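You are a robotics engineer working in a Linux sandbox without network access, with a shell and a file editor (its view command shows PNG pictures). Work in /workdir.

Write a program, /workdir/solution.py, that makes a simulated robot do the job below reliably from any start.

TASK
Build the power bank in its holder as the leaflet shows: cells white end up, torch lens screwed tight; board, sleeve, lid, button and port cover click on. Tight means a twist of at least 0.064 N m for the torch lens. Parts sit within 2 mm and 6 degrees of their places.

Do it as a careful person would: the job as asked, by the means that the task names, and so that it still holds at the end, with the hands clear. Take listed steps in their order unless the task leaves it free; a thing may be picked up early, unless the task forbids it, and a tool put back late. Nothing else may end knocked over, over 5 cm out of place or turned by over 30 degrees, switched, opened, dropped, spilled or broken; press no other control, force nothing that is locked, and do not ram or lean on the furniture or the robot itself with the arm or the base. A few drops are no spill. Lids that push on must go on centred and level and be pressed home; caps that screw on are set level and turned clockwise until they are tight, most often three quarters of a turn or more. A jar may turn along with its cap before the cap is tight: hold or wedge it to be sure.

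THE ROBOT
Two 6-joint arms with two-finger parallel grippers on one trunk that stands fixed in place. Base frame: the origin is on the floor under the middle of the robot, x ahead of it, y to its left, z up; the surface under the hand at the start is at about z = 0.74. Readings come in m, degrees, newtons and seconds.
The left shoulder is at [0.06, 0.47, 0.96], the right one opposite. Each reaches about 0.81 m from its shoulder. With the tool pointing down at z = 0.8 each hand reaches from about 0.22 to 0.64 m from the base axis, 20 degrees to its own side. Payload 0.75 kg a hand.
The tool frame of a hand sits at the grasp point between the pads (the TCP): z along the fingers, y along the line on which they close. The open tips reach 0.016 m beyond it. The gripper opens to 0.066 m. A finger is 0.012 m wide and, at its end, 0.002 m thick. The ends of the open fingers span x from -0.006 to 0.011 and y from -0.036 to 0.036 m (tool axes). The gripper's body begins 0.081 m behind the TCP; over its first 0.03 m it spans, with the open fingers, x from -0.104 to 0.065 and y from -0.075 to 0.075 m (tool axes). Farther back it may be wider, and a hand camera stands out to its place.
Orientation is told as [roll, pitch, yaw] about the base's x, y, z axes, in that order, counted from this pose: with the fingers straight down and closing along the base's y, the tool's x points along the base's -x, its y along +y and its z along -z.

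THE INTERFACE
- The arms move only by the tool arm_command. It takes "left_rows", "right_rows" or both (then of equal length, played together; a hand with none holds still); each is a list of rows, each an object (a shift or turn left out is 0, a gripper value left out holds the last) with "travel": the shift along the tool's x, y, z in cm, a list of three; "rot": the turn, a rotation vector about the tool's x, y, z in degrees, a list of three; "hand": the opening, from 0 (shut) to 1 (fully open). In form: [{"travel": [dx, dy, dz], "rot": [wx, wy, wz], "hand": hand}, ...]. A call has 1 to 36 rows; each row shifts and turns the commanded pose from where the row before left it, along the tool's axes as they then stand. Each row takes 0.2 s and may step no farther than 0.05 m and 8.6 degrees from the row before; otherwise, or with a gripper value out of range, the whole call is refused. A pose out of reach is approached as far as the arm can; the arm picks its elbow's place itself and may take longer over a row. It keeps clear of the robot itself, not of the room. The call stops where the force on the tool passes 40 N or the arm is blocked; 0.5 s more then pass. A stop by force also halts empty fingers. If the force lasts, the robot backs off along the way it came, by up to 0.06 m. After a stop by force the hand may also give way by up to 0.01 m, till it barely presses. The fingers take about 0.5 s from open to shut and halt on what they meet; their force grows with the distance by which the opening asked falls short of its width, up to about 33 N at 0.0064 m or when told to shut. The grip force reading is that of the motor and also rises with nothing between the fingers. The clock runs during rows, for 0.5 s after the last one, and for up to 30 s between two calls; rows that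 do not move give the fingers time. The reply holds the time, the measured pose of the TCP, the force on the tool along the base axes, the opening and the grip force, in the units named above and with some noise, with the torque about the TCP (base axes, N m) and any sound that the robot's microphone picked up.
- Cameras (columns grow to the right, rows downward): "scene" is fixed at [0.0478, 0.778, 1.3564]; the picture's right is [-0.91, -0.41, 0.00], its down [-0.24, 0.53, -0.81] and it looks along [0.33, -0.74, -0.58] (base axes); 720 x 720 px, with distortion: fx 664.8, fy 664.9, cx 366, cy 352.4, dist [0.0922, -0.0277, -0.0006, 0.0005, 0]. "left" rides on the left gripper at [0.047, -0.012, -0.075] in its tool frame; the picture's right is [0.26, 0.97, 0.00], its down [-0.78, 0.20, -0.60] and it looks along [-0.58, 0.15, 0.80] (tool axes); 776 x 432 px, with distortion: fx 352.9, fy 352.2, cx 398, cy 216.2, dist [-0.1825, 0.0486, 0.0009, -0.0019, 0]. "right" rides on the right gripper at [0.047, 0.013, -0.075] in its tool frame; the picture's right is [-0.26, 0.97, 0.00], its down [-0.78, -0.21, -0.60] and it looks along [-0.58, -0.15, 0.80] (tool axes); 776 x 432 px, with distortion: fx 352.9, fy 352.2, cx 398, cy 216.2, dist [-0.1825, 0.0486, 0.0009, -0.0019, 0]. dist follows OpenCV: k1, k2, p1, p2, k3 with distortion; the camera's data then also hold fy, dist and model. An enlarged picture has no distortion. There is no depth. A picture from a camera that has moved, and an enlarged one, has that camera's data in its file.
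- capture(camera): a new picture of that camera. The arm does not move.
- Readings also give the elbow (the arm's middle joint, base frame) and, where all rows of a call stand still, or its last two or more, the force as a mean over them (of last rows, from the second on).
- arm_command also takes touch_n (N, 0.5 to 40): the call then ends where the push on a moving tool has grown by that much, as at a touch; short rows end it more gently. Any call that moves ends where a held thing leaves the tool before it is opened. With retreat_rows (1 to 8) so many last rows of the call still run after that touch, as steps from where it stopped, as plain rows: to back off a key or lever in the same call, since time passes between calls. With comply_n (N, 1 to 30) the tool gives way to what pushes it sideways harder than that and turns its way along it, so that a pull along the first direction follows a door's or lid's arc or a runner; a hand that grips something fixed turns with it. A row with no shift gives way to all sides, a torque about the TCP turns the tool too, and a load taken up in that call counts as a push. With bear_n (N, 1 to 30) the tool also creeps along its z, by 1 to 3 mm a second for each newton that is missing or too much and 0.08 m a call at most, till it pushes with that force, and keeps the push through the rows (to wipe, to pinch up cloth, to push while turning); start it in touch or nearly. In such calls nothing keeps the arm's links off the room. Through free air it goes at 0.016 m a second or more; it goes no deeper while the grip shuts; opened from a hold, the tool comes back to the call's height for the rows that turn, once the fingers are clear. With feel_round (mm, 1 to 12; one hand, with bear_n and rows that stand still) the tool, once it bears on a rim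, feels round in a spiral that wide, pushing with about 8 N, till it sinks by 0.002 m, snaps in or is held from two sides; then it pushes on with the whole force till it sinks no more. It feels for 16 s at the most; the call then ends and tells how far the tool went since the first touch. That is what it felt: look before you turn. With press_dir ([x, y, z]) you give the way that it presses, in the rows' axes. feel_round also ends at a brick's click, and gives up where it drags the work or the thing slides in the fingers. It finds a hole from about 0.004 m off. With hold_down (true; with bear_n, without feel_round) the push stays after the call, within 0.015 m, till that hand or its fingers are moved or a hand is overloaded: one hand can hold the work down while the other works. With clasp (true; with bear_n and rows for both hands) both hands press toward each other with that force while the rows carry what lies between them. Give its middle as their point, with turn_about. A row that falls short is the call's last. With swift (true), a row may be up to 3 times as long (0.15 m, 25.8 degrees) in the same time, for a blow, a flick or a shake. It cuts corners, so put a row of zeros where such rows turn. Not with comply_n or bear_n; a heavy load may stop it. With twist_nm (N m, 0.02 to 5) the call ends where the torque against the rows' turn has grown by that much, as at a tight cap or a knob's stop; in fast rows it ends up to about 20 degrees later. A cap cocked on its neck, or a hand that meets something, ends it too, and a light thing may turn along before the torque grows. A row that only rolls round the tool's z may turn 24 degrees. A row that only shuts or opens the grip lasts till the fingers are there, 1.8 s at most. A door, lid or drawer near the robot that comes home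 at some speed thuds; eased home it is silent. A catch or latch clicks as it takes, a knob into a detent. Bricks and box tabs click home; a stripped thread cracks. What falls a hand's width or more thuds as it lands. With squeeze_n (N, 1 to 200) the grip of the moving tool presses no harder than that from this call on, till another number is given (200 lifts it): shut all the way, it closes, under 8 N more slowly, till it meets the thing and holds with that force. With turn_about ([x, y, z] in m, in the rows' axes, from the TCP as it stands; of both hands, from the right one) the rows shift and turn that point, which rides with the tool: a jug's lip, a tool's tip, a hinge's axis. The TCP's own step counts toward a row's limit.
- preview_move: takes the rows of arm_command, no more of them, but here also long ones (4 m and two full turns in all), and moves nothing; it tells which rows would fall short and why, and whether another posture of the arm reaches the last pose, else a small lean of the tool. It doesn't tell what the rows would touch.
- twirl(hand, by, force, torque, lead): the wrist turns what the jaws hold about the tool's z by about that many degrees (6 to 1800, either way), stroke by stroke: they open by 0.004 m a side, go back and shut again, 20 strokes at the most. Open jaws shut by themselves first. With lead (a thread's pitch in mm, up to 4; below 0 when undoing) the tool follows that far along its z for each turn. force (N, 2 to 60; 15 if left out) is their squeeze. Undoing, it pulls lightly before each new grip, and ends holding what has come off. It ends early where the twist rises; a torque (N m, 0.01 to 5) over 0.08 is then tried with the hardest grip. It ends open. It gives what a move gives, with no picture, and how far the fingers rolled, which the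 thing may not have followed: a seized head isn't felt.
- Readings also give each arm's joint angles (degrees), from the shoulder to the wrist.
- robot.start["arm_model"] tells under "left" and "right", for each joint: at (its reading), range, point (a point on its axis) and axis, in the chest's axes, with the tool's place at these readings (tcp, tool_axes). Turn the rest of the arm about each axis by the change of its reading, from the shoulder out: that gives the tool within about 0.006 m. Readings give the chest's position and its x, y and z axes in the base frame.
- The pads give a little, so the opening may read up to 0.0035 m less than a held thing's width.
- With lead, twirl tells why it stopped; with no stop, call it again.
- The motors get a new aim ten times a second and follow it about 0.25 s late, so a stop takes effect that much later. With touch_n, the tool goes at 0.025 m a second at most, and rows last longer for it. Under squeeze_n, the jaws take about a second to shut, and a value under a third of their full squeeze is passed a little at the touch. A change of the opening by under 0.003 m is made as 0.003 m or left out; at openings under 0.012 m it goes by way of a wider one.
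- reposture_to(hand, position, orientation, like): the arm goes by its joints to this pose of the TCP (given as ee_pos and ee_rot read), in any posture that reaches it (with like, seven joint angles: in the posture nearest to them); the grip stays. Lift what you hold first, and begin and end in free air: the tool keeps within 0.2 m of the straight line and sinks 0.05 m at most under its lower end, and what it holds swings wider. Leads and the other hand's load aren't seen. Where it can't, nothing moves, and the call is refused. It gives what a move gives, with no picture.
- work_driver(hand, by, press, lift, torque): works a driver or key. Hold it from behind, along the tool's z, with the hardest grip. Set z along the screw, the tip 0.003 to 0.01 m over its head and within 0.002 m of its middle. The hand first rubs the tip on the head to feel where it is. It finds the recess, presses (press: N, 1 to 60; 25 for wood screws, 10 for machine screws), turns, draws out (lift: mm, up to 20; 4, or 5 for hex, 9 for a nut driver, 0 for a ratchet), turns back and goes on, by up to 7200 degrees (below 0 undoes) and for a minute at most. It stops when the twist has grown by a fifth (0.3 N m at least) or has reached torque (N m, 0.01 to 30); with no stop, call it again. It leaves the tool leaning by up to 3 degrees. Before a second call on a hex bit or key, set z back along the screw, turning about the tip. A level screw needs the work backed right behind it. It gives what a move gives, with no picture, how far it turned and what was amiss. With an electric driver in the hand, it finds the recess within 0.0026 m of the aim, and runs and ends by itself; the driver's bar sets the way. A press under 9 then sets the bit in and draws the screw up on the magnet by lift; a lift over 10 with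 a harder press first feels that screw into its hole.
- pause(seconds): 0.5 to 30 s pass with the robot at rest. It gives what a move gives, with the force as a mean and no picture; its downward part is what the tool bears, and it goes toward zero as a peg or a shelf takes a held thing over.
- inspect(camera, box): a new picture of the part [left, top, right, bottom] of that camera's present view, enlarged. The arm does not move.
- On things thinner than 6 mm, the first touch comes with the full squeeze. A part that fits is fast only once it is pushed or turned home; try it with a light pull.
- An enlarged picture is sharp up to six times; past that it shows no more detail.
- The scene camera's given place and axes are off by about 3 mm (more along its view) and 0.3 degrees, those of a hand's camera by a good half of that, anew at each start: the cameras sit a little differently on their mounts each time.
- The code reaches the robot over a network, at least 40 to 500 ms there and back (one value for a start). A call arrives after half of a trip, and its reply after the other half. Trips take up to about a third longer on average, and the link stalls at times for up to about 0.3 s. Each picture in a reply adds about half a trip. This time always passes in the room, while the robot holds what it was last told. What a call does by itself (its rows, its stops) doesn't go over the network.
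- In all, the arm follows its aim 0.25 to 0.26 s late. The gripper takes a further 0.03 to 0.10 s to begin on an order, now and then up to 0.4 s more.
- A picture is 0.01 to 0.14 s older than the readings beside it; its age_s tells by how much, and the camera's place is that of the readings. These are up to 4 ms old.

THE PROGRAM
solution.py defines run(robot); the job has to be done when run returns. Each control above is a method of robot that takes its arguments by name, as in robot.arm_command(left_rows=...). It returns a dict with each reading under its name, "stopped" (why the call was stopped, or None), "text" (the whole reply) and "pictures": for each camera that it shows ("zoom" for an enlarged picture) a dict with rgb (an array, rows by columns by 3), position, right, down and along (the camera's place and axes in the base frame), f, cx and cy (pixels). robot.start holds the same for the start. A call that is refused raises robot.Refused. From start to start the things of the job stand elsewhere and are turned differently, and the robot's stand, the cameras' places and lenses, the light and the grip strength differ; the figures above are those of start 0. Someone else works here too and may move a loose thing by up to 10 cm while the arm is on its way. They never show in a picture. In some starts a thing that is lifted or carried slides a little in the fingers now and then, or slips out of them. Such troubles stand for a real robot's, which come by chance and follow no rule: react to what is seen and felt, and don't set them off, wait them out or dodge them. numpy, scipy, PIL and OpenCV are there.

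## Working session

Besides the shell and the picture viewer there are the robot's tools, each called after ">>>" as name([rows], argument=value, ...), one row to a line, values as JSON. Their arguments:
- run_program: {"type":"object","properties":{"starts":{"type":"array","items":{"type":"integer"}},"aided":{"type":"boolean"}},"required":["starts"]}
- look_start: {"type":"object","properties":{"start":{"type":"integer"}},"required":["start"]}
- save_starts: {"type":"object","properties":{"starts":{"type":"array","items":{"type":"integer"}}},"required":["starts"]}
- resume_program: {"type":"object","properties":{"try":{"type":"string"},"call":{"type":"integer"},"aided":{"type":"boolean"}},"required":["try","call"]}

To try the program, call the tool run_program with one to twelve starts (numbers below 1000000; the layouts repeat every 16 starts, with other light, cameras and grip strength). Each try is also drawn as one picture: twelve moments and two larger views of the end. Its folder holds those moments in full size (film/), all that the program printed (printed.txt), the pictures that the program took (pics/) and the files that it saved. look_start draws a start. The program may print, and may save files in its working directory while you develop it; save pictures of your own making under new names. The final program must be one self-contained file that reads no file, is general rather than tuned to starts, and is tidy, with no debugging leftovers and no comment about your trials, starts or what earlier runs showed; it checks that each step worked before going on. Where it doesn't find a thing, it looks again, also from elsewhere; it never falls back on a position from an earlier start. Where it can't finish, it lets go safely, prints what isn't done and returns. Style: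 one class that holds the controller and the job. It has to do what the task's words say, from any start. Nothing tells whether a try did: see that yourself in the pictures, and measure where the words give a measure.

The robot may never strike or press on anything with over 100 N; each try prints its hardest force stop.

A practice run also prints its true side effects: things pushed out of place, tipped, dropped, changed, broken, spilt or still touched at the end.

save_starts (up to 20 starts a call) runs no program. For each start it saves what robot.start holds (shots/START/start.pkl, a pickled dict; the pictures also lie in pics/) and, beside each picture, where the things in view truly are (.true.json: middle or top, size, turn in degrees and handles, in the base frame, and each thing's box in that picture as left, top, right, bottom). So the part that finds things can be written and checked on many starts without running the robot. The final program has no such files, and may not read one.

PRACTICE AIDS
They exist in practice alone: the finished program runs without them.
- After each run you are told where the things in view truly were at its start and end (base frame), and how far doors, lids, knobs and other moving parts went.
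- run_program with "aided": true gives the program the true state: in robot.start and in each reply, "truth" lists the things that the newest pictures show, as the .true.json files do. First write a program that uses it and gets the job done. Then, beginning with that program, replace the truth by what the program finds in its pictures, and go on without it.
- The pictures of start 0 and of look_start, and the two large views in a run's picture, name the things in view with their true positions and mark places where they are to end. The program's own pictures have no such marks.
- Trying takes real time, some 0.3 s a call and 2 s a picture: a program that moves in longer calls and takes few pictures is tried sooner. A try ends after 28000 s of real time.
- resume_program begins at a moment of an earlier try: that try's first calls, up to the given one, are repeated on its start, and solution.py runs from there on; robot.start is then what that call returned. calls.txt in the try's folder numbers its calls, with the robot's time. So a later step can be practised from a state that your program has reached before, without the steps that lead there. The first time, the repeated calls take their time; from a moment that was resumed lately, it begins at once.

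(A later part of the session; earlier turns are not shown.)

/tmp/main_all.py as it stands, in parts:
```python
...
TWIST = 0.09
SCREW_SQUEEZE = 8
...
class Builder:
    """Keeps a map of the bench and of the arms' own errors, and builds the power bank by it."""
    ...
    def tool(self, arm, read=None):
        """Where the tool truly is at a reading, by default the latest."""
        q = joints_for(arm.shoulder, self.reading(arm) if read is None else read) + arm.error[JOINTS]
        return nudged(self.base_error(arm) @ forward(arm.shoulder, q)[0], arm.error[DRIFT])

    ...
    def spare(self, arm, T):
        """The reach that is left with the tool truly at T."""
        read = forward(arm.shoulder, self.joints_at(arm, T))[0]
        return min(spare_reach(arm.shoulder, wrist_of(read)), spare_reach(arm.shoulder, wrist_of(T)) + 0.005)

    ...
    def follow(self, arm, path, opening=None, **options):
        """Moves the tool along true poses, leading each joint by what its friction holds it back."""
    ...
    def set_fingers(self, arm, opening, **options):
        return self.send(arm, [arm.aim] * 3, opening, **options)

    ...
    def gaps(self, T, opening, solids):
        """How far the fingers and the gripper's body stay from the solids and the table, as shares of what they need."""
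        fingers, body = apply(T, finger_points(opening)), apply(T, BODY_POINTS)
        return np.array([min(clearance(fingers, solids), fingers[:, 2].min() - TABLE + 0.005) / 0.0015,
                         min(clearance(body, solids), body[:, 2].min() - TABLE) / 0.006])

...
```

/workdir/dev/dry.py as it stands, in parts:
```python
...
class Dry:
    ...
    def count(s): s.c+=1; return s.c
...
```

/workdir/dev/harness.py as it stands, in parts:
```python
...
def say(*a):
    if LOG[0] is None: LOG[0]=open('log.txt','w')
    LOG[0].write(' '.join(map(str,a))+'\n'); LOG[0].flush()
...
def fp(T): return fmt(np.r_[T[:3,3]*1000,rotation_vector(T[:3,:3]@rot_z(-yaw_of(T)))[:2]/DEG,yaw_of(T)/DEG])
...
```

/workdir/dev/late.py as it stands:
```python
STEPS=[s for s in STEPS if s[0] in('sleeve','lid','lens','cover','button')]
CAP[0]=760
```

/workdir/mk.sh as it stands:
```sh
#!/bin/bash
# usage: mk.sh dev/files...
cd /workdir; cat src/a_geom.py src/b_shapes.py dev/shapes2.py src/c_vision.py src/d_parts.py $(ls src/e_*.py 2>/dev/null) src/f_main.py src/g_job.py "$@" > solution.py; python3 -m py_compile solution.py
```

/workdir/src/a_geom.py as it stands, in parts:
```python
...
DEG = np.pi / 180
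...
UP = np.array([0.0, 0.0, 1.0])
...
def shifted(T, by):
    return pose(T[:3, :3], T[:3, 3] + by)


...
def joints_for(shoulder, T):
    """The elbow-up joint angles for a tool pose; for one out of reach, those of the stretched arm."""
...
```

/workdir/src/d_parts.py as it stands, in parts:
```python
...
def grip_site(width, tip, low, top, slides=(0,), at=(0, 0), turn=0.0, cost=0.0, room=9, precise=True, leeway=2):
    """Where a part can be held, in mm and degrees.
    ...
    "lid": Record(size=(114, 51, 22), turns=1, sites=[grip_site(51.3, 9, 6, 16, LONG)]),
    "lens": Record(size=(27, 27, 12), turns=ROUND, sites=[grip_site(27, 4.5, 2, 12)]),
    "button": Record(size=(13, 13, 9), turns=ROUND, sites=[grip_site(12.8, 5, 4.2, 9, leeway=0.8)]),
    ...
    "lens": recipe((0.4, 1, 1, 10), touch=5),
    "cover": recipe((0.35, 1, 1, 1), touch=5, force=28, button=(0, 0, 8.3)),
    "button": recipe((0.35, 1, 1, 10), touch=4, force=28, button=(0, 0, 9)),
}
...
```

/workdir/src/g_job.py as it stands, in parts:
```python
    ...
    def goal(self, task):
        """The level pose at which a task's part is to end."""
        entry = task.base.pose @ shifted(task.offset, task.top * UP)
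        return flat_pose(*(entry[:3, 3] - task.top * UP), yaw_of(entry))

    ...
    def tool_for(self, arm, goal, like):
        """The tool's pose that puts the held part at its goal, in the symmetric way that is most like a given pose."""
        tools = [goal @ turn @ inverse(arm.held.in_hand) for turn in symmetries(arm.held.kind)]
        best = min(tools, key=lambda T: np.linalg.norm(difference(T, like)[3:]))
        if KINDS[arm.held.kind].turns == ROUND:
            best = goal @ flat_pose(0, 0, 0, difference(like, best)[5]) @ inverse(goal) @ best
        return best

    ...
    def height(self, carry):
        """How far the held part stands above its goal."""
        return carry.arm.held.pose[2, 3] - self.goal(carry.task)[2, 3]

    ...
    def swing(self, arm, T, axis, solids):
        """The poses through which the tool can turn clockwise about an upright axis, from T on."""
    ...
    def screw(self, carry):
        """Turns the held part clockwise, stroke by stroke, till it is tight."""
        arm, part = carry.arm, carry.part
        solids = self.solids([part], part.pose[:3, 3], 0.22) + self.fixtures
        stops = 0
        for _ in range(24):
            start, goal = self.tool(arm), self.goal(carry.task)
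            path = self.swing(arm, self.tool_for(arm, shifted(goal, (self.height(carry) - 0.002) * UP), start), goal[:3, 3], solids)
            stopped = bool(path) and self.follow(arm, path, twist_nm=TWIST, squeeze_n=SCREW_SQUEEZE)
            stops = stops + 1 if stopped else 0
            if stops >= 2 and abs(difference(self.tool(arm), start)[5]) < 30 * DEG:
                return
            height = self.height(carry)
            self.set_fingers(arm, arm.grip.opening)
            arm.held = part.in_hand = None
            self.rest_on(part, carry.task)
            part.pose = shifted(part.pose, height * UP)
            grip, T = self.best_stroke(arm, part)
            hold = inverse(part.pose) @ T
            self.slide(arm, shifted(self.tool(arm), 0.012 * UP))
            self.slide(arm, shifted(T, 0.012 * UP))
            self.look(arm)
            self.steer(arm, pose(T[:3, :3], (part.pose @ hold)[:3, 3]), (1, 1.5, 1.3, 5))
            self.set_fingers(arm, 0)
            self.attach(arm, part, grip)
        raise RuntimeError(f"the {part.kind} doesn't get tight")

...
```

```bash
cd /workdir; sed -n '/PLAN lens/,/PRINT/p' /tmp/dry/log.txt | cut -c1-150 | grep -v "look" | sed -n 30,75p
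```

```text
    f 267 [0.0 0.0 1.0 -0.0 0.0 0.0] F [0.7 0.4 -0.5] M [0.04, 0.02, 0.03] w 0.036000000000000004 0.0
271 414s steer [-0.0 0.0 0.0 -0.0 -0.0 0.0]
272 415s attach lens width 25.8 0.0
    f 273 [0.0 0.0 1.0 0.0 0.0 -0.0] F [0.7 0.4 -0.5] M [0.04, 0.02, 0.03] w 0.036000000000000004 0.0
277 420s steer [-0.0 0.0 0.0 -0.0 -0.0 -0.0]
278 421s attach lens width 25.8 0.0
    f 279 [0.0 0.0 1.0 0.0 0.0 -0.0] F [0.7 0.4 -0.5] M [0.04, 0.02, 0.03] w 0.036000000000000004 0.0
283 426s steer [-0.0 0.0 0.0 -0.0 -0.0 0.0]
284 427s attach lens width 25.8 0.0
    f 285 [0.0 0.0 1.0 0.0 0.0 -0.0] F [0.7 0.4 -0.5] M [0.04, 0.02, 0.03] w 0.036000000000000004 0.0
289 431s steer [-0.0 0.0 0.0 -0.0 -0.0 -0.0]
290 433s attach lens width 25.8 0.0
    f 291 [0.0 0.0 1.0 0.0 0.0 -0.0] F [0.7 0.4 -0.5] M [0.04, 0.02, 0.03] w 0.036000000000000004 0.0
295 437s steer [-0.0 0.0 0.0 -0.0 -0.0 -0.0]
296 438s attach lens width 25.8 0.0
    f 297 [0.0 0.0 1.0 0.0 0.0 -0.0] F [0.7 0.4 -0.5] M [0.04, 0.02, 0.03] w 0.036000000000000004 0.0
301 443s steer [-0.0 0.0 0.0 -0.0 -0.0 0.0]
302 444s attach lens width 25.8 0.0
    f 303 [0.0 0.0 1.0 0.0 0.0 0.0] F [0.7 0.4 -0.5] M [0.04, 0.02, 0.03] w 0.036000000000000004 0.0
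307 449s steer [-0.0 0.0 0.0 -0.0 -0.0 0.0]
308 450s attach lens width 25.8 0.0
    f 309 [0.0 0.0 1.0 0.0 0.0 0.0] F [0.7 0.4 -0.5] M [0.04, 0.02, 0.03] w 0.036000000000000004 0.0
313 455s steer [-0.0 0.0 0.0 -0.0 -0.0 0.0]
314 456s attach lens width 25.8 0.0
    f 315 [0.0 0.0 1.0 0.0 0.0 0.0] F [0.7 0.4 -0.5] M [0.04, 0.02, 0.03] w 0.036000000000000004 0.0
319 461s steer [-0.0 0.0 0.0 -0.0 -0.0 -0.0]
320 462s attach lens width 25.8 0.0
    f 321 [0.0 0.0 1.0 -0.0 0.0 0.0] F [0.7 0.4 -0.5] M [0.04, 0.02, 0.03] w 0.036000000000000004 0.0
325 467s steer [-0.0 0.0 0.0 -0.0 -0.0 -0.0]
326 468s attach lens width 25.8 0.0
    f 327 [0.0 0.0 1.0 0.0 0.0 -0.0] F [0.7 0.4 -0.5] M [0.04, 0.02, 0.03] w 0.036000000000000004 0.0
331 473s steer [-0.0 0.0 0.0 -0.0 -0.0 0.0]
332 474s attach lens width 25.8 0.0
    f 333 [0.0 0.0 1.0 0.0 0.0 -0.0] F [0.7 0.4 -0.5] M [0.04, 0.02, 0.03] w 0.036000000000000004 0.0
337 479s steer [-0.0 0.0 0.0 -0.0 -0.0 -0.0]
338 480s attach lens width 25.8 0.0
    f 339 [0.0 0.0 1.0 0.0 0.0 0.0] F [0.7 0.4 -0.5] M [0.04, 0.02, 0.03] w 0.036000000000000004 0.0
343 485s steer [-0.0 0.0 0.0 -0.0 -0.0 -0.0]
344 486s attach lens width 25.8 0.0
    f 345 [0.0 0.0 1.0 0.0 0.0 -0.0] F [0.7 0.4 -0.5] M [0.04, 0.02, 0.03] w 0.036000000000000004 0.0
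349 490s steer [-0.0 0.0 0.0 -0.0 -0.0 0.0]
350 492s attach lens width 25.8 0.0
    f 351 [0.0 0.0 1.0 -0.0 0.0 0.0] F [0.7 0.4 -0.5] M [0.04, 0.02, 0.03] w 0.036000000000000004 0.0
355 496s steer [-0.0 0.0 0.0 -0.0 -0.0 0.0]
356 497s attach lens width 25.8 0.0
    f 357 [0.0 0.0 1.0 0.0 0.0 -0.0] F [0.7 0.4 -0.5] M [0.04, 0.02, 0.03] w 0.036000000000000004 0.0
```

```bash
cd /workdir; cat > /tmp/dbg.py <<'E'
_sw=Builder.swing
def sw(s,arm,T,axis,solids):
    p=_sw(s,arm,T,axis,solids); say('SWING',len(p),fp(T),np.round(joints_for(arm.shoulder,T)/DEG),s.gaps(T,0.036,solids),s.spare(arm,T)); return p
Builder.swing=sw
E
./mk.sh dev/harness.py dev/late.py /tmp/dbg.py; for l in 0 7; do python3 dev/dry.py $l >/dev/null; grep SWING /tmp/dry/log.txt | head -8; done
```

```text
SWING 24 [469.8 145.2 863.5 127.3 -127.3 135.0] [-38.  40.  68.   0.  72.   7.] [ 2.34 13.92] 0.07120743764082527
SWING 24 [470.7 147.7 861.5 173.9 46.6 -165.0] [-38.  39.  68.   0.  72. -53.] [ 1.   13.58] 0.07236596070746415
SWING 0 [470.6 147.7 859.5 173.9 46.6 -165.0] [-38.  40.  69.   0.  72. -53.] [-0.33 13.25] 0.07276414519692465
SWING 0 [470.5 147.7 859.5 173.9 46.6 -165.0] [-38.  40.  69.   0.  72. -53.] [-0.33 13.25] 0.07279749766193322
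SWING 0 [470.5 147.7 859.5 173.9 46.6 -165.0] [-38.  40.  69.   0.  72. -53.] [-0.33 13.25] 0.0728208421322909
SWING 0 [470.5 147.7 859.5 173.9 46.6 -165.0] [-38.  40.  69.   0.  72. -53.] [-0.33 13.25] 0.07283718215636426
SWING 0 [470.5 147.7 859.5 173.9 46.6 -165.0] [-38.  40.  69.   0.  72. -53.] [-0.33 13.25] 0.07284861963162537
SWING 0 [470.4 147.7 859.5 173.9 46.6 -165.0] [-38.  40.  69.   0.  72. -53.] [-0.33 13.25] 0.07285662559891137
SWING 0 [577.5 64.7 860.2 167.1 -44.8 -15.0] [-42.  51.  53.  19.  48. 144.] [ 0.67 10.93] 0.037569696451072
SWING 0 [577.5 61.3 857.9 -158.8 -42.6 15.0] [-50.  60.  42.  49.  63.  97.] [0.67 8.26] 0.018132434208615544
SWING 0 [577.4 61.2 857.9 158.8 42.6 15.0] [-50.  60.  42.  49.  63.  97.] [0.67 8.26] 0.01816334215546056
SWING 0 [577.4 61.2 857.9 158.8 42.6 15.0] [-50.  60.  42.  49.  63.  97.] [0.67 8.26] 0.018180029301227085
SWING 0 [577.4 61.2 857.9 158.8 42.6 15.0] [-50.  60.  42.  49.  63.  97.] [0.67 8.26] 0.018191708990586197
SWING 0 [577.4 61.2 857.9 158.8 42.6 15.0] [-50.  60.  42.  49.  63.  97.] [0.67 8.26] 0.018199884129885713
SWING 0 [577.3 61.2 857.9 158.8 42.6 15.0] [-50.  60.  42.  49.  63.  97.] [0.67 8.26] 0.018205606412187825
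SWING 0 [577.3 61.2 857.9 158.8 42.6 15.0] [-50.  60.  42.  49.  63.  97.] [0.67 8.26] 0.018209611855342533
```

```bash
cd /workdir; python3 - <<'E'
def sub(path, a, b):
    s=open(path).read(); assert s.count(a)==1, (path,a); open(path,'w').write(s.replace(a,b))
sub('src/d_parts.py',"grip_site(27, 4.5, 2, 12)","grip_site(27, 5, 3.5, 12, leeway=1.2)")
sub('src/g_job.py','''            start, goal = self.tool(arm), self.goal(carry.task)
            path = self.swing(arm, self.tool_for(arm, shifted(goal, (self.height(carry) - 0.002) * UP), start), goal[:3, 3], solids)
            stopped = bool(path) and self.follow(arm, path, twist_nm=TWIST, squeeze_n=SCREW_SQUEEZE)
''','''            start, goal = self.tool(arm), self.goal(carry.task)
            centred = self.tool_for(arm, shifted(goal, (self.height(carry) + 0.003) * UP), start)
            path = [shifted(T, -0.005 * UP) for T in self.swing(arm, centred, goal[:3, 3], solids)]
            stopped = bool(path) and self.follow(arm, path, twist_nm=TWIST, squeeze_n=SCREW_SQUEEZE)
''')
sub('src/g_job.py',"            height = self.height(carry)\n            self.set_fingers(arm, arm.grip.opening)","            height = max(self.height(carry), 0)\n            self.set_fingers(arm, arm.grip.opening)")
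E
./mk.sh dev/harness.py dev/late.py /tmp/dbg.py; for l in 0 7; do python3 dev/dry.py $l >/dev/null; grep "SWING\|PRINT\|PLAN\|FIN" /tmp/dry/log.txt | head -18; done
```

```text
4 2s PLAN sleeve [536.0 -285.0 740.0 0.0 0.0 13.0] right relay [328.0 60.0 740.0 0.0 0.0 0.0] cost 8.2 lean 16 at [0.0 0.0 75.8] cpu 1.5
23 31s PLAN sleeve [328.0 60.0 740.0 0.0 0.0 0.0] left direct cost 0.3 lean 0 at [0.0 0.0 75.8] cpu 0.7
92 129s FIN sleeve False [0.0 0.0 0.0 0.0 0.0 0.0]
92 129s PLAN lid [450.0 -420.0 740.0 0.0 0.0 28.6] right direct cost 5.2 lean 40 at [30.0 0.0 12.2] cpu 0.3
160 239s FIN lid False [0.0 0.0 0.0 0.0 0.0 0.0]
160 239s PLAN lens [300.0 400.0 740.0 0.0 0.0 28.6] left direct cost 0.5 lean 0 at [0.0 0.0 8.2] cpu 0.5
SWING 24 [469.8 145.2 869.0 127.3 -127.3 135.0] [-38.  39.  68.   0.  73.   7.] [ 6.   14.83] 0.07022728339835782
SWING 24 [470.7 147.7 868.0 173.9 46.6 -165.0] [-38.  39.  68.   0.  73. -53.] [ 5.33 14.67] 0.0712250769186541
SWING 24 [470.6 147.7 868.0 173.9 46.6 -165.0] [-38.  39.  68.   0.  73. -53.] [ 5.33 14.67] 0.0712868486542585
SWING 24 [470.5 147.7 868.0 173.9 46.6 -165.0] [-38.  39.  68.   0.  73. -53.] [ 5.33 14.67] 0.07132019998763306
SWING 24 [470.5 147.7 868.0 173.9 46.6 -165.0] [-38.  39.  68.   0.  73. -53.] [ 5.33 14.67] 0.0713435436656028
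SWING 24 [470.5 147.7 868.0 173.9 46.6 -165.0] [-38.  39.  68.   0.  73. -53.] [ 5.33 14.67] 0.0713598831348855
PRINT Trying again: no hand can bring the cover to its place.
PRINT ine 1181, in search
4 4s PLAN sleeve [579.0 -298.0 740.0 0.0 0.0 176.0] right relay [444.0 -20.0 740.0 0.0 0.0 0.0] cost 14.8 lean -8 at [0.0 0.0 75.9] cpu 1.1
23 30s PLAN sleeve [444.0 -20.0 740.0 0.0 0.0 0.0] left direct cost 7.0 lean 48 at [30.0 0.0 74.7] cpu 0.3
95 149s FIN sleeve False [0.0 0.0 0.0 0.0 0.0 0.0]
95 149s PLAN lid [450.0 -420.0 740.0 0.0 0.0 28.6] right relay [444.0 -20.0 740.0 0.0 0.0 0.0] cost 15.3 lean -8 at [-15.0 0.0 12.4] cpu 1.8
118 186s PLAN lid [444.0 -20.0 740.0 0.0 0.0 0.0] left direct cost 7.3 lean 40 at [-42.0 0.0 12.2] cpu 0.3
197 319s FIN lid False [0.0 0.0 0.0 0.0 0.0 0.0]
197 319s PLAN lens [300.0 400.0 740.0 0.0 0.0 28.6] left direct cost 2.6 lean 32 at [0.0 0.0 8.8] cpu 0.2
SWING 3 [577.3 64.8 866.7 167.1 -44.8 -15.0] [-42.  50.  53.  19.  49. 144.] [ 5.   12.02] 0.0370213023228122
SWING 10 [577.3 61.2 863.4 -158.8 -42.6 15.0] [-50.  60.  42.  49.  64.  98.] [4.33 9.18] 0.018534413063921895
SWING 10 [577.2 61.2 863.4 158.8 42.6 15.0] [-50.  60.  42.  49.  64.  98.] [4.33 9.18] 0.01856528070491248
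SWING 10 [577.1 61.2 863.4 158.8 42.6 15.0] [-50.  60.  42.  49.  64.  98.] [4.33 9.18] 0.01858194608527819
SWING 10 [577.1 61.2 863.4 158.8 42.6 15.0] [-50.  60.  42.  49.  64.  98.] [4.33 9.18] 0.018593610538756855
SWING 10 [577.1 61.2 863.4 158.8 42.6 15.0] [-50.  60.  42.  49.  64.  98.] [4.33 9.18] 0.018601775012888844
PRINT Trying again: no hand can bring the cover to its place.
PRINT ine 1181, in search
```

```bash
cd /workdir; sed -i 's/touch=5, force=28, button=(0, 0, 8.3)/touch=5, leave=2.5, force=28, button=(0, 0, 8.3)/; s/touch=4, force=28, button=(0, 0, 9)/touch=4, leave=2, force=28, button=(0, 0, 9)/' src/d_parts.py; ./mk.sh dev/harness.py dev/late.py; for l in 0 7; do python3 dev/dry.py $l >/dev/null; grep "SWING\|PRINT\|PLAN\|FIN" /tmp/dry/log.txt | tail -5; done
```

```text
286 444s FIN cover False [0.0 0.0 0.0 0.0 0.0 0.0]
286 444s PLAN button [250.0 400.0 740.0 0.0 0.0 28.6] left direct cost 1.0 lean 0 at [0.0 0.0 6.7] cpu 0.5
351 529s FIN button False [0.0 0.0 0.0 0.0 0.0 0.0]
PRINT look l button:50/1.00/0 
351 529s FIN button False [0.0 0.0 0.0 0.0 0.0 0.0]
257 410s PLAN cover [300.0 450.0 740.0 0.0 0.0 28.6] left relay [404.0 20.0 740.0 0.0 0.0 90.0] cost 16.4 lean 0 at [0.0 0.0 6.7] cpu 1.3
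279 445s PLAN cover [404.0 20.0 740.0 0.0 0.0 90.0] right direct cost 8.9 lean 48 at [0.0 0.0 6.9] cpu 0.8
346 545s FIN cover False [0.0 0.0 0.0 0.0 0.0 0.0]
PRINT Trying again: no hand can bring the button to its place.
PRINT ine 1181, in search
```

>>> run_program(starts=[32,33,34,35,36,37,38,39,40,41,42,45])

```text
start 32: the program ran to its end; ended at 629 s after 358 calls; force stops 0; side effects: none; picture: runs/027_start32/film.png
truly, at the start (base frame, m): blue contact plate middle [0.34, -0.058, 0.752], turned -89.0 degrees; deep cell frame middle [0.35, 0.19, 0.752], turned -177.0 degrees; round cell middle [0.535, 0.416, 0.776], turned -88.0 degrees; round cell middle [0.536, 0.38, 0.776], turned -88.0 degrees; round cell middle [0.537, 0.344, 0.776], turned -88.0 degrees; round cell middle [0.538, 0.308, 0.776], turned -88.0 degrees; round cell middle [0.55, 0.151, 0.772], turned 78.0 degrees; round cell middle [0.347, 0.423, 0.772], turned -90.0 degrees; round cell middle [0.356, 0.298, 0.772], turned 173.0 degrees; round cell middle [0.499, 0.343, 0.776], turned -88.0 degrees; round cell middle [0.5, 0.307, 0.776], turned -88.0 degrees; round cell middle [0.378, 0.129, 0.772], turned 15.0 degrees; shallow cell frame middle [0.323, -0.335, 0.746], turned -71.0 degrees; red contact plate middle [0.428, -0.056, 0.756], turned -89.0 degrees; charger board middle [0.516, -0.054, 0.754], turned -89.0 degrees; power bank sleeve middle [0.536, -0.285, 0.781], turned 13.0 degrees
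truly, at the end (base frame, m): blue contact plate middle [0.34, -0.058, 0.752], turned -89.0 degrees; deep cell frame middle [0.35, 0.19, 0.752], turned -177.0 degrees; round cell middle [0.535, 0.416, 0.776], turned -88.0 degrees; round cell middle [0.536, 0.38, 0.776], turned -88.0 degrees; round cell middle [0.537, 0.344, 0.776], turned -88.0 degrees; round cell middle [0.538, 0.308, 0.776], turned -88.0 degrees; round cell middle [0.55, 0.151, 0.772], turned 78.0 degrees; round cell middle [0.347, 0.423, 0.772], turned -90.0 degrees; round cell middle [0.356, 0.298, 0.772], turned 173.0 degrees; round cell middle [0.499, 0.343, 0.776], turned -88.0 degrees; round cell middle [0.5, 0.307, 0.776], turned -88.0 degrees; round cell middle [0.378, 0.129, 0.772], turned 15.0 degrees; shallow cell frame middle [0.323, -0.335, 0.746], turned -71.0 degrees; red contact plate middle [0.428, -0.056, 0.756], turned -89.0 degrees; charger board middle [0.516, -0.054, 0.754], turned -89.0 degrees; power bank sleeve middle [0.478, 0.1, 0.793], turned 90.0 degrees
Trying again: the lens left the fingers.
FAILED at 358 629s

start 33: the program ran to its end; ended at 762 s after 359 calls; force stops 0; side effects: none; picture: runs/027_start33/film.png
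truly, at the start (base frame, m): blue contact plate middle [0.401, -0.06, 0.752], turned -94.0 degrees; deep cell frame middle [0.407, 0.142, 0.752], turned -98.0 degrees; round cell middle [0.557, 0.377, 0.776], turned -90.0 degrees; round cell middle [0.557, 0.341, 0.776], turned -90.0 degrees; round cell middle [0.557, 0.305, 0.776], turned -90.0 degrees; round cell middle [0.557, 0.269, 0.776], turned -90.0 degrees; round cell middle [0.588, 0.192, 0.772], turned 165.0 degrees; round cell middle [0.419, 0.412, 0.772], turned 161.0 degrees; round cell middle [0.458, 0.241, 0.772], turned -157.0 degrees; round cell middle [0.519, 0.305, 0.776], turned -90.0 degrees; round cell middle [0.519, 0.269, 0.776], turned -90.0 degrees; round cell middle [0.519, 0.233, 0.776], turned -90.0 degrees; shallow cell frame middle [0.442, -0.353, 0.746], turned 15.0 degrees; red contact plate middle [0.489, -0.066, 0.756], turned -94.0 degrees; charger board middle [0.709, -0.255, 0.747], turned 106.0 degrees; power bank sleeve middle [0.576, -0.25, 0.781], turned -75.0 degrees
truly, at the end (base frame, m): blue contact plate middle [0.401, -0.06, 0.752], turned -94.0 degrees; deep cell frame middle [0.407, 0.142, 0.752], turned -98.0 degrees; round cell middle [0.557, 0.377, 0.776], turned -90.0 degrees; round cell middle [0.557, 0.341, 0.776], turned -90.0 degrees; round cell middle [0.557, 0.305, 0.776], turned -90.0 degrees; round cell middle [0.557, 0.269, 0.776], turned -90.0 degrees; round cell middle [0.588, 0.192, 0.772], turned 165.0 degrees; round cell middle [0.419, 0.412, 0.772], turned 161.0 degrees; round cell middle [0.458, 0.241, 0.772], turned -157.0 degrees; round cell middle [0.519, 0.305, 0.776], turned -90.0 degrees; round cell middle [0.519, 0.269, 0.776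], turned -90.0 degrees; round cell middle [0.519, 0.233, 0.776], turned -90.0 degrees; shallow cell frame middle [0.442, -0.353, 0.746], turned 15.0 degrees; red contact plate middle [0.489, -0.066, 0.756], turned -94.0 degrees; charger board middle [0.709, -0.255, 0.747], turned 106.0 degrees; power bank sleeve middle [0.591, 0.107, 0.773], turned 98.0 degrees
FAILED at 359 760s

start 34: the program ran to its end; ended at 415 s after 244 calls; force stops 0; side effects: none; picture: runs/027_start34/film.png
truly, at the start (base frame, m): blue contact plate middle [0.3, -0.075, 0.752], turned -90.0 degrees; deep cell frame middle [0.345, 0.075, 0.752], turned -75.0 degrees; round cell middle [0.441, 0.39, 0.776], turned -87.0 degrees; round cell middle [0.443, 0.354, 0.776], turned -87.0 degrees; round cell middle [0.445, 0.318, 0.776], turned -87.0 degrees; round cell middle [0.447, 0.282, 0.776], turned -87.0 degrees; round cell middle [0.499, 0.211, 0.772], turned 57.0 degrees; round cell middle [0.278, 0.304, 0.772], turned 49.0 degrees; round cell middle [0.405, 0.352, 0.776], turned -87.0 degrees; round cell middle [0.407, 0.316, 0.776], turned -87.0 degrees; round cell middle [0.409, 0.28, 0.776], turned -87.0 degrees; round cell middle [0.359, 0.185, 0.772], turned -136.0 degrees; shallow cell frame middle [0.337, -0.236, 0.746], turned 96.0 degrees; red contact plate middle [0.388, -0.075, 0.756], turned -90.0 degrees; charger board middle [0.486, -0.133, 0.752], turned -62.0 degrees; power bank sleeve middle [0.552, -0.269, 0.781], turned -87.0 degrees
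truly, at the end (base frame, m): blue contact plate middle [0.3, -0.075, 0.752], turned -90.0 degrees; deep cell frame middle [0.345, 0.075, 0.752], turned -75.0 degrees; round cell middle [0.441, 0.39, 0.776], turned -87.0 degrees; round cell middle [0.443, 0.354, 0.776], turned -87.0 degrees; round cell middle [0.445, 0.318, 0.776], turned -87.0 degrees; round cell middle [0.447, 0.282, 0.776], turned -87.0 degrees; round cell middle [0.499, 0.211, 0.772], turned 57.0 degrees; round cell middle [0.278, 0.304, 0.772], turned 49.0 degrees; round cell middle [0.405, 0.352, 0.776], turned -87.0 degrees; round cell middle [0.407, 0.316, 0.776], turned -87.0 degrees; round cell middle [0.409, 0.28, 0.776], turned -87.0 degrees; round cell middle [0.359, 0.185, 0.772], turned -136.0 degrees; shallow cell frame middle [0.337, -0.236, 0.746], turned 96.0 degrees; red contact plate middle [0.388, -0.075, 0.756], turned -90.0 degrees; charger board middle [0.486, -0.133, 0.752], turned -62.0 degrees; power bank sleeve middle [0.41, 0.105, 0.798], turned -91.0 degrees
Trying again: the sleeve isn't where it should be.
FAILED at 244 415s

start 35: the program ran to its end; ended at 486 s after 304 calls; force stops 0; side effects: none; picture: runs/027_start35/film.png
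truly, at the start (base frame, m): blue contact plate middle [0.335, -0.127, 0.752], turned -83.0 degrees; deep cell frame middle [0.363, 0.258, 0.752], turned -174.0 degrees; round cell middle [0.485, 0.394, 0.772], turned 17.0 degrees; round cell middle [0.507, 0.291, 0.776], turned -90.0 degrees; round cell middle [0.507, 0.255, 0.776], turned -90.0 degrees; round cell middle [0.507, 0.219, 0.776], turned -90.0 degrees; round cell middle [0.543, 0.14, 0.772], turned 117.0 degrees; round cell middle [0.469, 0.327, 0.776], turned -90.0 degrees; round cell middle [0.469, 0.291, 0.776], turned -90.0 degrees; round cell middle [0.469, 0.255, 0.776], turned -90.0 degrees; round cell middle [0.469, 0.219, 0.776], turned -90.0 degrees; round cell middle [0.396, 0.066, 0.772], turned 110.0 degrees; shallow cell frame middle [0.348, -0.319, 0.746], turned 114.0 degrees; red contact plate middle [0.422, -0.116, 0.756], turned -83.0 degrees; charger board middle [0.486, -0.129, 0.752], turned 109.0 degrees; power bank sleeve middle [0.628, -0.261, 0.781], turned -90.0 degrees
truly, at the end (base frame, m): blue contact plate middle [0.335, -0.127, 0.752], turned -83.0 degrees; deep cell frame middle [0.363, 0.258, 0.752], turned -174.0 degrees; round cell middle [0.485, 0.394, 0.772], turned 17.0 degrees; round cell middle [0.507, 0.291, 0.776], turned -90.0 degrees; round cell middle [0.507, 0.255, 0.776], turned -90.0 degrees; round cell middle [0.507, 0.219, 0.776], turned -90.0 degrees; round cell middle [0.543, 0.14, 0.772], turned 117.0 degrees; round cell middle [0.469, 0.327, 0.776], turned -90.0 degrees; round cell middle [0.469, 0.291, 0.776], turned -90.0 degrees; round cell middle [0.469, 0.255, 0.776], turned -90.0 degrees; round cell middle [0.469, 0.219, 0.776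], turned -90.0 degrees; round cell middle [0.396, 0.066, 0.772], turned 110.0 degrees; shallow cell frame middle [0.348, -0.319, 0.746], turned 114.0 degrees; red contact plate middle [0.422, -0.116, 0.756], turned -83.0 degrees; charger board middle [0.486, -0.129, 0.752], turned 109.0 degrees; power bank sleeve middle [0.47, 0.056, 0.798], turned -101.0 degrees
Trying again: the lens left the fingers.
FAILED at 304 486s

start 36: the program ran to its end; ended at 687 s after 382 calls; force stops 0; side effects: none; picture: runs/027_start36/film.png
truly, at the start (base frame, m): blue contact plate middle [0.377, -0.16, 0.752], turned -89.0 degrees; deep cell frame middle [0.424, -0.013, 0.752], turned 133.0 degrees; round cell middle [0.579, 0.263, 0.776], turned -91.0 degrees; round cell middle [0.579, 0.227, 0.776], turned -91.0 degrees; round cell middle [0.578, 0.191, 0.776], turned -91.0 degrees; round cell middle [0.578, 0.155, 0.776], turned -91.0 degrees; round cell middle [0.599, 0.055, 0.772], turned -38.0 degrees; round cell middle [0.393, 0.201, 0.772], turned -138.0 degrees; round cell middle [0.363, 0.247, 0.772], turned -24.0 degrees; round cell middle [0.54, 0.191, 0.776], turned -91.0 degrees; round cell middle [0.54, 0.155, 0.776], turned -91.0 degrees; round cell middle [0.469, 0.124, 0.772], turned 18.0 degrees; shallow cell frame middle [0.408, -0.366, 0.746], turned 68.0 degrees; red contact plate middle [0.465, -0.159, 0.756], turned -89.0 degrees; charger board middle [0.711, -0.322, 0.747], turned 72.0 degrees; power bank sleeve middle [0.574, -0.345, 0.781], turned -95.0 degrees
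truly, at the end (base frame, m): blue contact plate middle [0.377, -0.16, 0.752], turned -89.0 degrees; deep cell frame middle [0.424, -0.013, 0.752], turned 133.0 degrees; round cell middle [0.579, 0.263, 0.776], turned -91.0 degrees; round cell middle [0.579, 0.227, 0.776], turned -91.0 degrees; round cell middle [0.578, 0.191, 0.776], turned -91.0 degrees; round cell middle [0.578, 0.155, 0.776], turned -91.0 degrees; round cell middle [0.599, 0.055, 0.772], turned -38.0 degrees; round cell middle [0.393, 0.201, 0.772], turned -138.0 degrees; round cell middle [0.363, 0.247, 0.772], turned -24.0 degrees; round cell middle [0.54, 0.191, 0.776], turned -91.0 degrees; round cell middle [0.54, 0.155, 0.776], turned -91.0 degrees; round cell middle [0.469, 0.124, 0.772], turned 18.0 degrees; shallow cell frame middle [0.408, -0.366, 0.746], turned 68.0 degrees; red contact plate middle [0.465, -0.159, 0.756], turned -89.0 degrees; charger board middle [0.711, -0.322, 0.747], turned 72.0 degrees; power bank sleeve middle [0.528, 0.0, 0.793], turned -90.0 degrees
Trying again: the lens isn't where it should be.
Trying again: the lens isn't where it should be.
Trying again: the lens left the fingers.
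FAILED at 382 687s

start 37: the program ran to its end; ended at 763 s after 450 calls; force stops 0; side effects: none; picture: runs/027_start37/film.png
truly, at the start (base frame, m): blue contact plate middle [0.38, -0.025, 0.752], turned -93.0 degrees; deep cell frame middle [0.435, 0.125, 0.752], turned -90.0 degrees; round cell middle [0.56, 0.421, 0.776], turned -88.0 degrees; round cell middle [0.561, 0.385, 0.776], turned -88.0 degrees; round cell middle [0.562, 0.349, 0.776], turned -88.0 degrees; round cell middle [0.611, 0.321, 0.772], turned -161.0 degrees; round cell middle [0.601, 0.208, 0.772], turned -85.0 degrees; round cell middle [0.464, 0.314, 0.772], turned -121.0 degrees; round cell middle [0.36, 0.28, 0.772], turned -112.0 degrees; round cell middle [0.524, 0.348, 0.776], turned -88.0 degrees; round cell middle [0.525, 0.312, 0.776], turned -88.0 degrees; round cell middle [0.442, 0.229, 0.772], turned 80.0 degrees; shallow cell frame middle [0.408, -0.186, 0.746], turned -120.0 degrees; red contact plate middle [0.468, -0.03, 0.756], turned -93.0 degrees; charger board middle [0.59, 0.11, 0.747], turned 84.0 degrees; power bank sleeve middle [0.679, -0.2, 0.781], turned -161.0 degrees
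truly, at the end (base frame, m): deep cell frame middle [0.435, 0.121, 0.752], turned -90.0 degrees; round cell middle [0.56, 0.421, 0.776], turned -88.0 degrees; round cell middle [0.561, 0.385, 0.776], turned -88.0 degrees; round cell middle [0.562, 0.349, 0.776], turned -88.0 degrees; round cell middle [0.611, 0.321, 0.772], turned -161.0 degrees; round cell middle [0.601, 0.208, 0.772], turned -85.0 degrees; round cell middle [0.464, 0.314, 0.772], turned -121.0 degrees; round cell middle [0.36, 0.28, 0.772], turned -112.0 degrees; round cell middle [0.524, 0.348, 0.776], turned -88.0 degrees; round cell middle [0.525, 0.312, 0.776], turned -88.0 degrees; round cell middle [0.436, 0.265, 0.749], turned 3.0 degrees; charger board middle [0.592, 0.108, 0.749], turned 88.0 degrees; power bank sleeve middle [0.552, 0.105, 0.795], turned 107.0 degrees; power bank lid middle [0.483, 0.223, 0.759], turned -152.0 degrees; power button middle [0.401, 0.23, 0.745], turned 154.0 degrees; port cover middle [0.414, 0.317, 0.744], turned -97.0 degrees
FAILED at 450 760s

start 38: the program ran to its end; ended at 744 s after 359 calls; force stops 0; side effects: none; picture: runs/027_start38/film.png
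truly, at the start (base frame, m): blue contact plate middle [0.358, -0.076, 0.752], turned -86.0 degrees; deep cell frame middle [0.37, 0.14, 0.752], turned 28.0 degrees; round cell middle [0.5, 0.37, 0.776], turned -93.0 degrees; round cell middle [0.498, 0.334, 0.776], turned -93.0 degrees; round cell middle [0.496, 0.298, 0.776], turned -93.0 degrees; round cell middle [0.558, 0.23, 0.772], turned -78.0 degrees; round cell middle [0.546, 0.173, 0.772], turned 139.0 degrees; round cell middle [0.485, 0.427, 0.772], turned -19.0 degrees; round cell middle [0.321, 0.256, 0.772], turned 12.0 degrees; round cell middle [0.458, 0.301, 0.776], turned -93.0 degrees; round cell middle [0.456, 0.265, 0.776], turned -93.0 degrees; round cell middle [0.345, 0.061, 0.772], turned -179.0 degrees; shallow cell frame middle [0.372, -0.229, 0.746], turned 18.0 degrees; red contact plate middle [0.445, -0.07, 0.756], turned -86.0 degrees; charger board middle [0.533, -0.064, 0.754], turned -86.0 degrees; power bank sleeve middle [0.622, -0.255, 0.781], turned 105.0 degrees
truly, at the end (base frame, m): blue contact plate middle [0.358, -0.076, 0.752], turned -86.0 degrees; deep cell frame middle [0.37, 0.14, 0.752], turned 28.0 degrees; round cell middle [0.5, 0.37, 0.776], turned -93.0 degrees; round cell middle [0.498, 0.334, 0.776], turned -93.0 degrees; round cell middle [0.496, 0.298, 0.776], turned -93.0 degrees; round cell middle [0.558, 0.23, 0.772], turned -78.0 degrees; round cell middle [0.546, 0.173, 0.772], turned 139.0 degrees; round cell middle [0.485, 0.427, 0.772], turned -19.0 degrees; round cell middle [0.321, 0.256, 0.772], turned 12.0 degrees; round cell middle [0.458, 0.301, 0.776], turned -93.0 degrees; round cell middle [0.456, 0.265, 0.776], turned -93.0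 degrees; round cell middle [0.345, 0.061, 0.772], turned -179.0 degrees; shallow cell frame middle [0.372, -0.229, 0.746], turned 18.0 degrees; red contact plate middle [0.445, -0.07, 0.756], turned -86.0 degrees; charger board middle [0.533, -0.064, 0.754], turned -86.0 degrees; power bank sleeve middle [0.478, 0.089, 0.796], turned 90.0 degrees
Trying again: the fingers missed the lens.
Trying again: the lens left the fingers.
FAILED at 359 743s

start 39: the program ran to its end; ended at 534 s after 308 calls; force stops 0; side effects: none; picture: runs/027_start39/film.png
truly, at the start (base frame, m): blue contact plate middle [0.456, -0.14, 0.752], turned -90.0 degrees; deep cell frame middle [0.469, 0.1, 0.752], turned -29.0 degrees; round cell middle [0.607, 0.327, 0.776], turned -90.0 degrees; round cell middle [0.607, 0.291, 0.776], turned -90.0 degrees; round cell middle [0.607, 0.255, 0.776], turned -90.0 degrees; round cell middle [0.607, 0.219, 0.776], turned -90.0 degrees; round cell middle [0.659, 0.185, 0.772], turned -157.0 degrees; round cell middle [0.493, 0.254, 0.772], turned -18.0 degrees; round cell middle [0.569, 0.291, 0.776], turned -90.0 degrees; round cell middle [0.569, 0.255, 0.776], turned -90.0 degrees; round cell middle [0.569, 0.219, 0.776], turned -90.0 degrees; round cell middle [0.569, 0.183, 0.776], turned -90.0 degrees; shallow cell frame middle [0.452, -0.376, 0.746], turned 133.0 degrees; red contact plate middle [0.544, -0.14, 0.756], turned -90.0 degrees; charger board middle [0.632, -0.14, 0.754], turned -90.0 degrees; power bank sleeve middle [0.579, -0.298, 0.781], turned 176.0 degrees
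truly, at the end (base frame, m): blue contact plate middle [0.456, -0.14, 0.752], turned -90.0 degrees; deep cell frame middle [0.467, 0.102, 0.752], turned -29.0 degrees; round cell middle [0.607, 0.327, 0.776], turned -90.0 degrees; round cell middle [0.607, 0.291, 0.776], turned -90.0 degrees; round cell middle [0.607, 0.255, 0.776], turned -90.0 degrees; round cell middle [0.607, 0.219, 0.776], turned -90.0 degrees; round cell middle [0.659, 0.185, 0.772], turned -157.0 degrees; round cell middle [0.493, 0.254, 0.772], turned -18.0 degrees; round cell middle [0.569, 0.291, 0.776], turned -90.0 degrees; round cell middle [0.569, 0.255, 0.776], turned -90.0 degrees; round cell middle [0.569, 0.219, 0.776], turned -90.0 degrees; round cell middle [0.569, 0.183, 0.776], turned -90.0 degrees; shallow cell frame middle [0.452, -0.376, 0.746], turned 133.0 degrees; red contact plate middle [0.544, -0.14, 0.756], turned -90.0 degrees; charger board middle [0.632, -0.14, 0.754], turned -90.0 degrees; power bank sleeve middle [0.578, 0.05, 0.793], turned 90.0 degrees
Trying again: the lens isn't where it should be.
FAILED at 308 534s

start 40: the program ran to its end; ended at 762 s after 346 calls; force stops 0; side effects: none; picture: runs/027_start40/film.png
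truly, at the start (base frame, m): blue contact plate middle [0.34, -0.206, 0.752], turned -90.0 degrees; deep cell frame middle [0.386, -0.053, 0.752], turned -120.0 degrees; round cell middle [0.572, 0.223, 0.772], turned -5.0 degrees; round cell middle [0.471, 0.164, 0.776], turned -89.0 degrees; round cell middle [0.472, 0.128, 0.776], turned -89.0 degrees; round cell middle [0.472, 0.092, 0.776], turned -89.0 degrees; round cell middle [0.547, 0.092, 0.772], turned 13.0 degrees; round cell middle [0.304, 0.239, 0.772], turned 127.0 degrees; round cell middle [0.404, 0.164, 0.772], turned -21.0 degrees; round cell middle [0.434, 0.127, 0.776], turned -89.0 degrees; round cell middle [0.434, 0.091, 0.776], turned -89.0 degrees; round cell middle [0.435, 0.055, 0.776], turned -89.0 degrees; shallow cell frame middle [0.329, -0.371, 0.746], turned 61.0 degrees; red contact plate middle [0.428, -0.207, 0.756], turned -90.0 degrees; charger board middle [0.516, -0.207, 0.754], turned -90.0 degrees; power bank sleeve middle [0.619, -0.44, 0.781], turned 61.0 degrees
truly, at the end (base frame, m): blue contact plate middle [0.34, -0.206, 0.752], turned -90.0 degrees; deep cell frame middle [0.386, -0.053, 0.752], turned -120.0 degrees; round cell middle [0.572, 0.223, 0.772], turned -5.0 degrees; round cell middle [0.471, 0.164, 0.776], turned -89.0 degrees; round cell middle [0.472, 0.128, 0.776], turned -89.0 degrees; round cell middle [0.472, 0.092, 0.776], turned -89.0 degrees; round cell middle [0.547, 0.092, 0.772], turned 13.0 degrees; round cell middle [0.304, 0.239, 0.772], turned 127.0 degrees; round cell middle [0.404, 0.164, 0.772], turned -21.0 degrees; round cell middle [0.434, 0.127, 0.776], turned -89.0 degrees; round cell middle [0.434, 0.091, 0.776],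 turned -89.0 degrees; round cell middle [0.435, 0.055, 0.776], turned -89.0 degrees; shallow cell frame middle [0.329, -0.371, 0.746], turned 61.0 degrees; red contact plate middle [0.428, -0.207, 0.756], turned -90.0 degrees; charger board middle [0.516, -0.207, 0.754], turned -90.0 degrees; power bank sleeve middle [0.478, -0.05, 0.793], turned 90.0 degrees
Trying again: the lens isn't where it should be.
Trying again: the fingers missed the lens.
Trying again: the lens isn't where it should be.
Trying again: the lens left the fingers.
FAILED at 346 755s

start 41: the program ran to its end; ended at 410 s after 236 calls; force stops 0; side effects: none; picture: runs/027_start41/film.png
truly, at the start (base frame, m): blue contact plate middle [0.35, -0.075, 0.752], turned -90.0 degrees; deep cell frame middle [0.299, 0.122, 0.752], turned -91.0 degrees; round cell middle [0.502, 0.377, 0.776], turned -91.0 degrees; round cell middle [0.501, 0.341, 0.776], turned -91.0 degrees; round cell middle [0.5, 0.305, 0.776], turned -91.0 degrees; round cell middle [0.55, 0.268, 0.772], turned 168.0 degrees; round cell middle [0.557, 0.089, 0.772], turned 131.0 degrees; round cell middle [0.327, 0.446, 0.772], turned -178.0 degrees; round cell middle [0.384, 0.224, 0.772], turned -102.0 degrees; round cell middle [0.462, 0.306, 0.776], turned -91.0 degrees; round cell middle [0.462, 0.27, 0.776], turned -91.0 degrees; round cell middle [0.375, 0.103, 0.772], turned -36.0 degrees; shallow cell frame middle [0.42, -0.243, 0.746], turned 161.0 degrees; red contact plate middle [0.438, -0.075, 0.756], turned -90.0 degrees; charger board middle [0.556, -0.192, 0.747], turned 20.0 degrees; power bank sleeve middle [0.64, -0.272, 0.781], turned -178.0 degrees
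truly, at the end (base frame, m): blue contact plate middle [0.35, -0.075, 0.752], turned -90.0 degrees; deep cell frame middle [0.299, 0.122, 0.752], turned -91.0 degrees; round cell middle [0.502, 0.377, 0.776], turned -91.0 degrees; round cell middle [0.501, 0.341, 0.776], turned -91.0 degrees; round cell middle [0.5, 0.305, 0.776], turned -91.0 degrees; round cell middle [0.55, 0.268, 0.772], turned 168.0 degrees; round cell middle [0.327, 0.446, 0.772], turned -178.0 degrees; round cell middle [0.384, 0.224, 0.772], turned -102.0 degrees; round cell middle [0.462, 0.306, 0.776], turned -91.0 degrees; round cell middle [0.462, 0.27, 0.776], turned -91.0 degrees; round cell middle [0.375, 0.103, 0.772], turned -36.0 degrees; shallow cell frame middle [0.42, -0.243, 0.746], turned 161.0 degrees; red contact plate middle [0.438, -0.075, 0.756], turned -90.0 degrees; charger board middle [0.556, -0.192, 0.747], turned 20.0 degrees; power bank sleeve middle [0.524, 0.097, 0.79], turned -101.0 degrees; power bank lid middle [0.405, -0.353, 0.751], turned 170.0 degrees
Trying again: the sleeve left the fingers.
Trying again: the sleeve doesn't go in.
FAILED at 236 410s

start 42: the program ran to its end; ended at 90 s after 56 calls; force stops 0; side effects: none; picture: runs/027_start42/film.png
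truly, at the start (base frame, m): blue contact plate middle [0.455, -0.047, 0.752], turned -89.0 degrees; deep cell frame middle [0.473, 0.113, 0.752], turned -102.0 degrees; round cell middle [0.647, 0.409, 0.776], turned -107.0 degrees; round cell middle [0.636, 0.374, 0.776], turned -107.0 degrees; round cell middle [0.626, 0.34, 0.776], turned -107.0 degrees; round cell middle [0.615, 0.305, 0.776], turned -107.0 degrees; round cell middle [0.632, 0.205, 0.772], turned -122.0 degrees; round cell middle [0.505, 0.386, 0.772], turned 137.0 degrees; round cell middle [0.482, 0.241, 0.772], turned 146.0 degrees; round cell middle [0.589, 0.351, 0.776], turned -107.0 degrees; round cell middle [0.579, 0.317, 0.776], turned -107.0 degrees; round cell middle [0.463, 0.198, 0.772], turned -92.0 degrees; shallow cell frame middle [0.457, -0.241, 0.746], turned 160.0 degrees; red contact plate middle [0.543, -0.046, 0.756], turned -89.0 degrees; charger board middle [0.631, -0.045, 0.754], turned -89.0 degrees; power bank sleeve middle [0.666, -0.252, 0.781], turned 15.0 degrees
truly, at the end (base frame, m): blue contact plate middle [0.455, -0.047, 0.752], turned -89.0 degrees; deep cell frame middle [0.473, 0.113, 0.752], turned -102.0 degrees; round cell middle [0.647, 0.409, 0.776], turned -107.0 degrees; round cell middle [0.636, 0.374, 0.776], turned -107.0 degrees; round cell middle [0.626, 0.34, 0.776], turned -107.0 degrees; round cell middle [0.615, 0.305, 0.776], turned -107.0 degrees; round cell middle [0.632, 0.205, 0.772], turned -122.0 degrees; round cell middle [0.505, 0.386, 0.772], turned 137.0 degrees; round cell middle [0.482, 0.241, 0.772], turned 146.0 degrees; round cell middle [0.589, 0.351, 0.776], turned -107.0 degrees; round cell middle [0.579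, 0.317, 0.776], turned -107.0 degrees; round cell middle [0.463, 0.198, 0.772], turned -92.0 degrees; shallow cell frame middle [0.457, -0.241, 0.746], turned 160.0 degrees; red contact plate middle [0.543, -0.046, 0.756], turned -89.0 degrees; charger board middle [0.631, -0.045, 0.754], turned -89.0 degrees; power bank sleeve middle [0.666, -0.252, 0.781], turned 15.0 degrees
Trying again: no hand can bring the sleeve to its place.
Trying again: no hand can bring the sleeve to its place.
Trying again: no hand can bring the sleeve to its place.
Trying again: no hand can bring the sleeve to its place.
FAILED at 56 90s

start 45: the program ran to its end; ended at 640 s after 279 calls; force stops 0; side effects: none; picture: runs/027_start45/film.png
truly, at the start (base frame, m): blue contact plate middle [0.278, -0.002, 0.752], turned -92.0 degrees; deep cell frame middle [0.297, 0.143, 0.752], turned 23.0 degrees; round cell middle [0.457, 0.391, 0.776], turned -90.0 degrees; round cell middle [0.457, 0.355, 0.776], turned -90.0 degrees; round cell middle [0.457, 0.319, 0.776], turned -90.0 degrees; round cell middle [0.345, 0.284, 0.772], turned 148.0 degrees; round cell middle [0.263, 0.381, 0.772], turned 139.0 degrees; round cell middle [0.271, 0.321, 0.772], turned -167.0 degrees; round cell middle [0.296, 0.257, 0.772], turned 140.0 degrees; round cell middle [0.419, 0.319, 0.776], turned -90.0 degrees; round cell middle [0.419, 0.283, 0.776], turned -90.0 degrees; shallow cell frame middle [0.31, -0.151, 0.746], turned 158.0 degrees; red contact plate middle [0.366, -0.005, 0.756], turned -92.0 degrees; charger board middle [0.431, 0.007, 0.752], turned -98.0 degrees; power bank sleeve middle [0.478, -0.246, 0.781], turned -138.0 degrees; power bank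 lid middle [0.321, -0.251, 0.751], turned 168.0 degrees
truly, at the end (base frame, m): blue contact plate middle [0.278, -0.002, 0.752], turned -92.0 degrees; deep cell frame middle [0.297, 0.143, 0.752], turned 23.0 degrees; round cell middle [0.48, 0.477, 0.772], turned 162.0 degrees; round cell middle [0.457, 0.391, 0.776], turned -90.0 degrees; round cell middle [0.457, 0.355, 0.776], turned -90.0 degrees; round cell middle [0.457, 0.319, 0.776], turned -90.0 degrees; round cell middle [0.345, 0.284, 0.772], turned 148.0 degrees; round cell middle [0.263, 0.381, 0.772], turned 139.0 degrees; round cell middle [0.271, 0.321, 0.772], turned -167.0 degrees; round cell middle [0.296, 0.257, 0.772], turned 140.0 degrees; round cell middle [0.419, 0.319, 0.776], turned -90.0 degrees; round cell middle [0.419, 0.283, 0.776], turned -90.0 degrees; shallow cell frame middle [0.31, -0.151, 0.746], turned 158.0 degrees; red contact plate middle [0.366, -0.005, 0.756], turned -92.0 degrees; charger board middle [0.431, 0.007, 0.752], turned -98.0 degrees; power bank sleeve middle [0.417, 0.156, 0.798], turned -89.0 degrees
Trying again: the fingers missed the lid.
Trying again: the fingers missed the lid.
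Trying again: the fingers missed the lid.
Trying again: the fingers missed the lid.
FAILED at 279 640s
```

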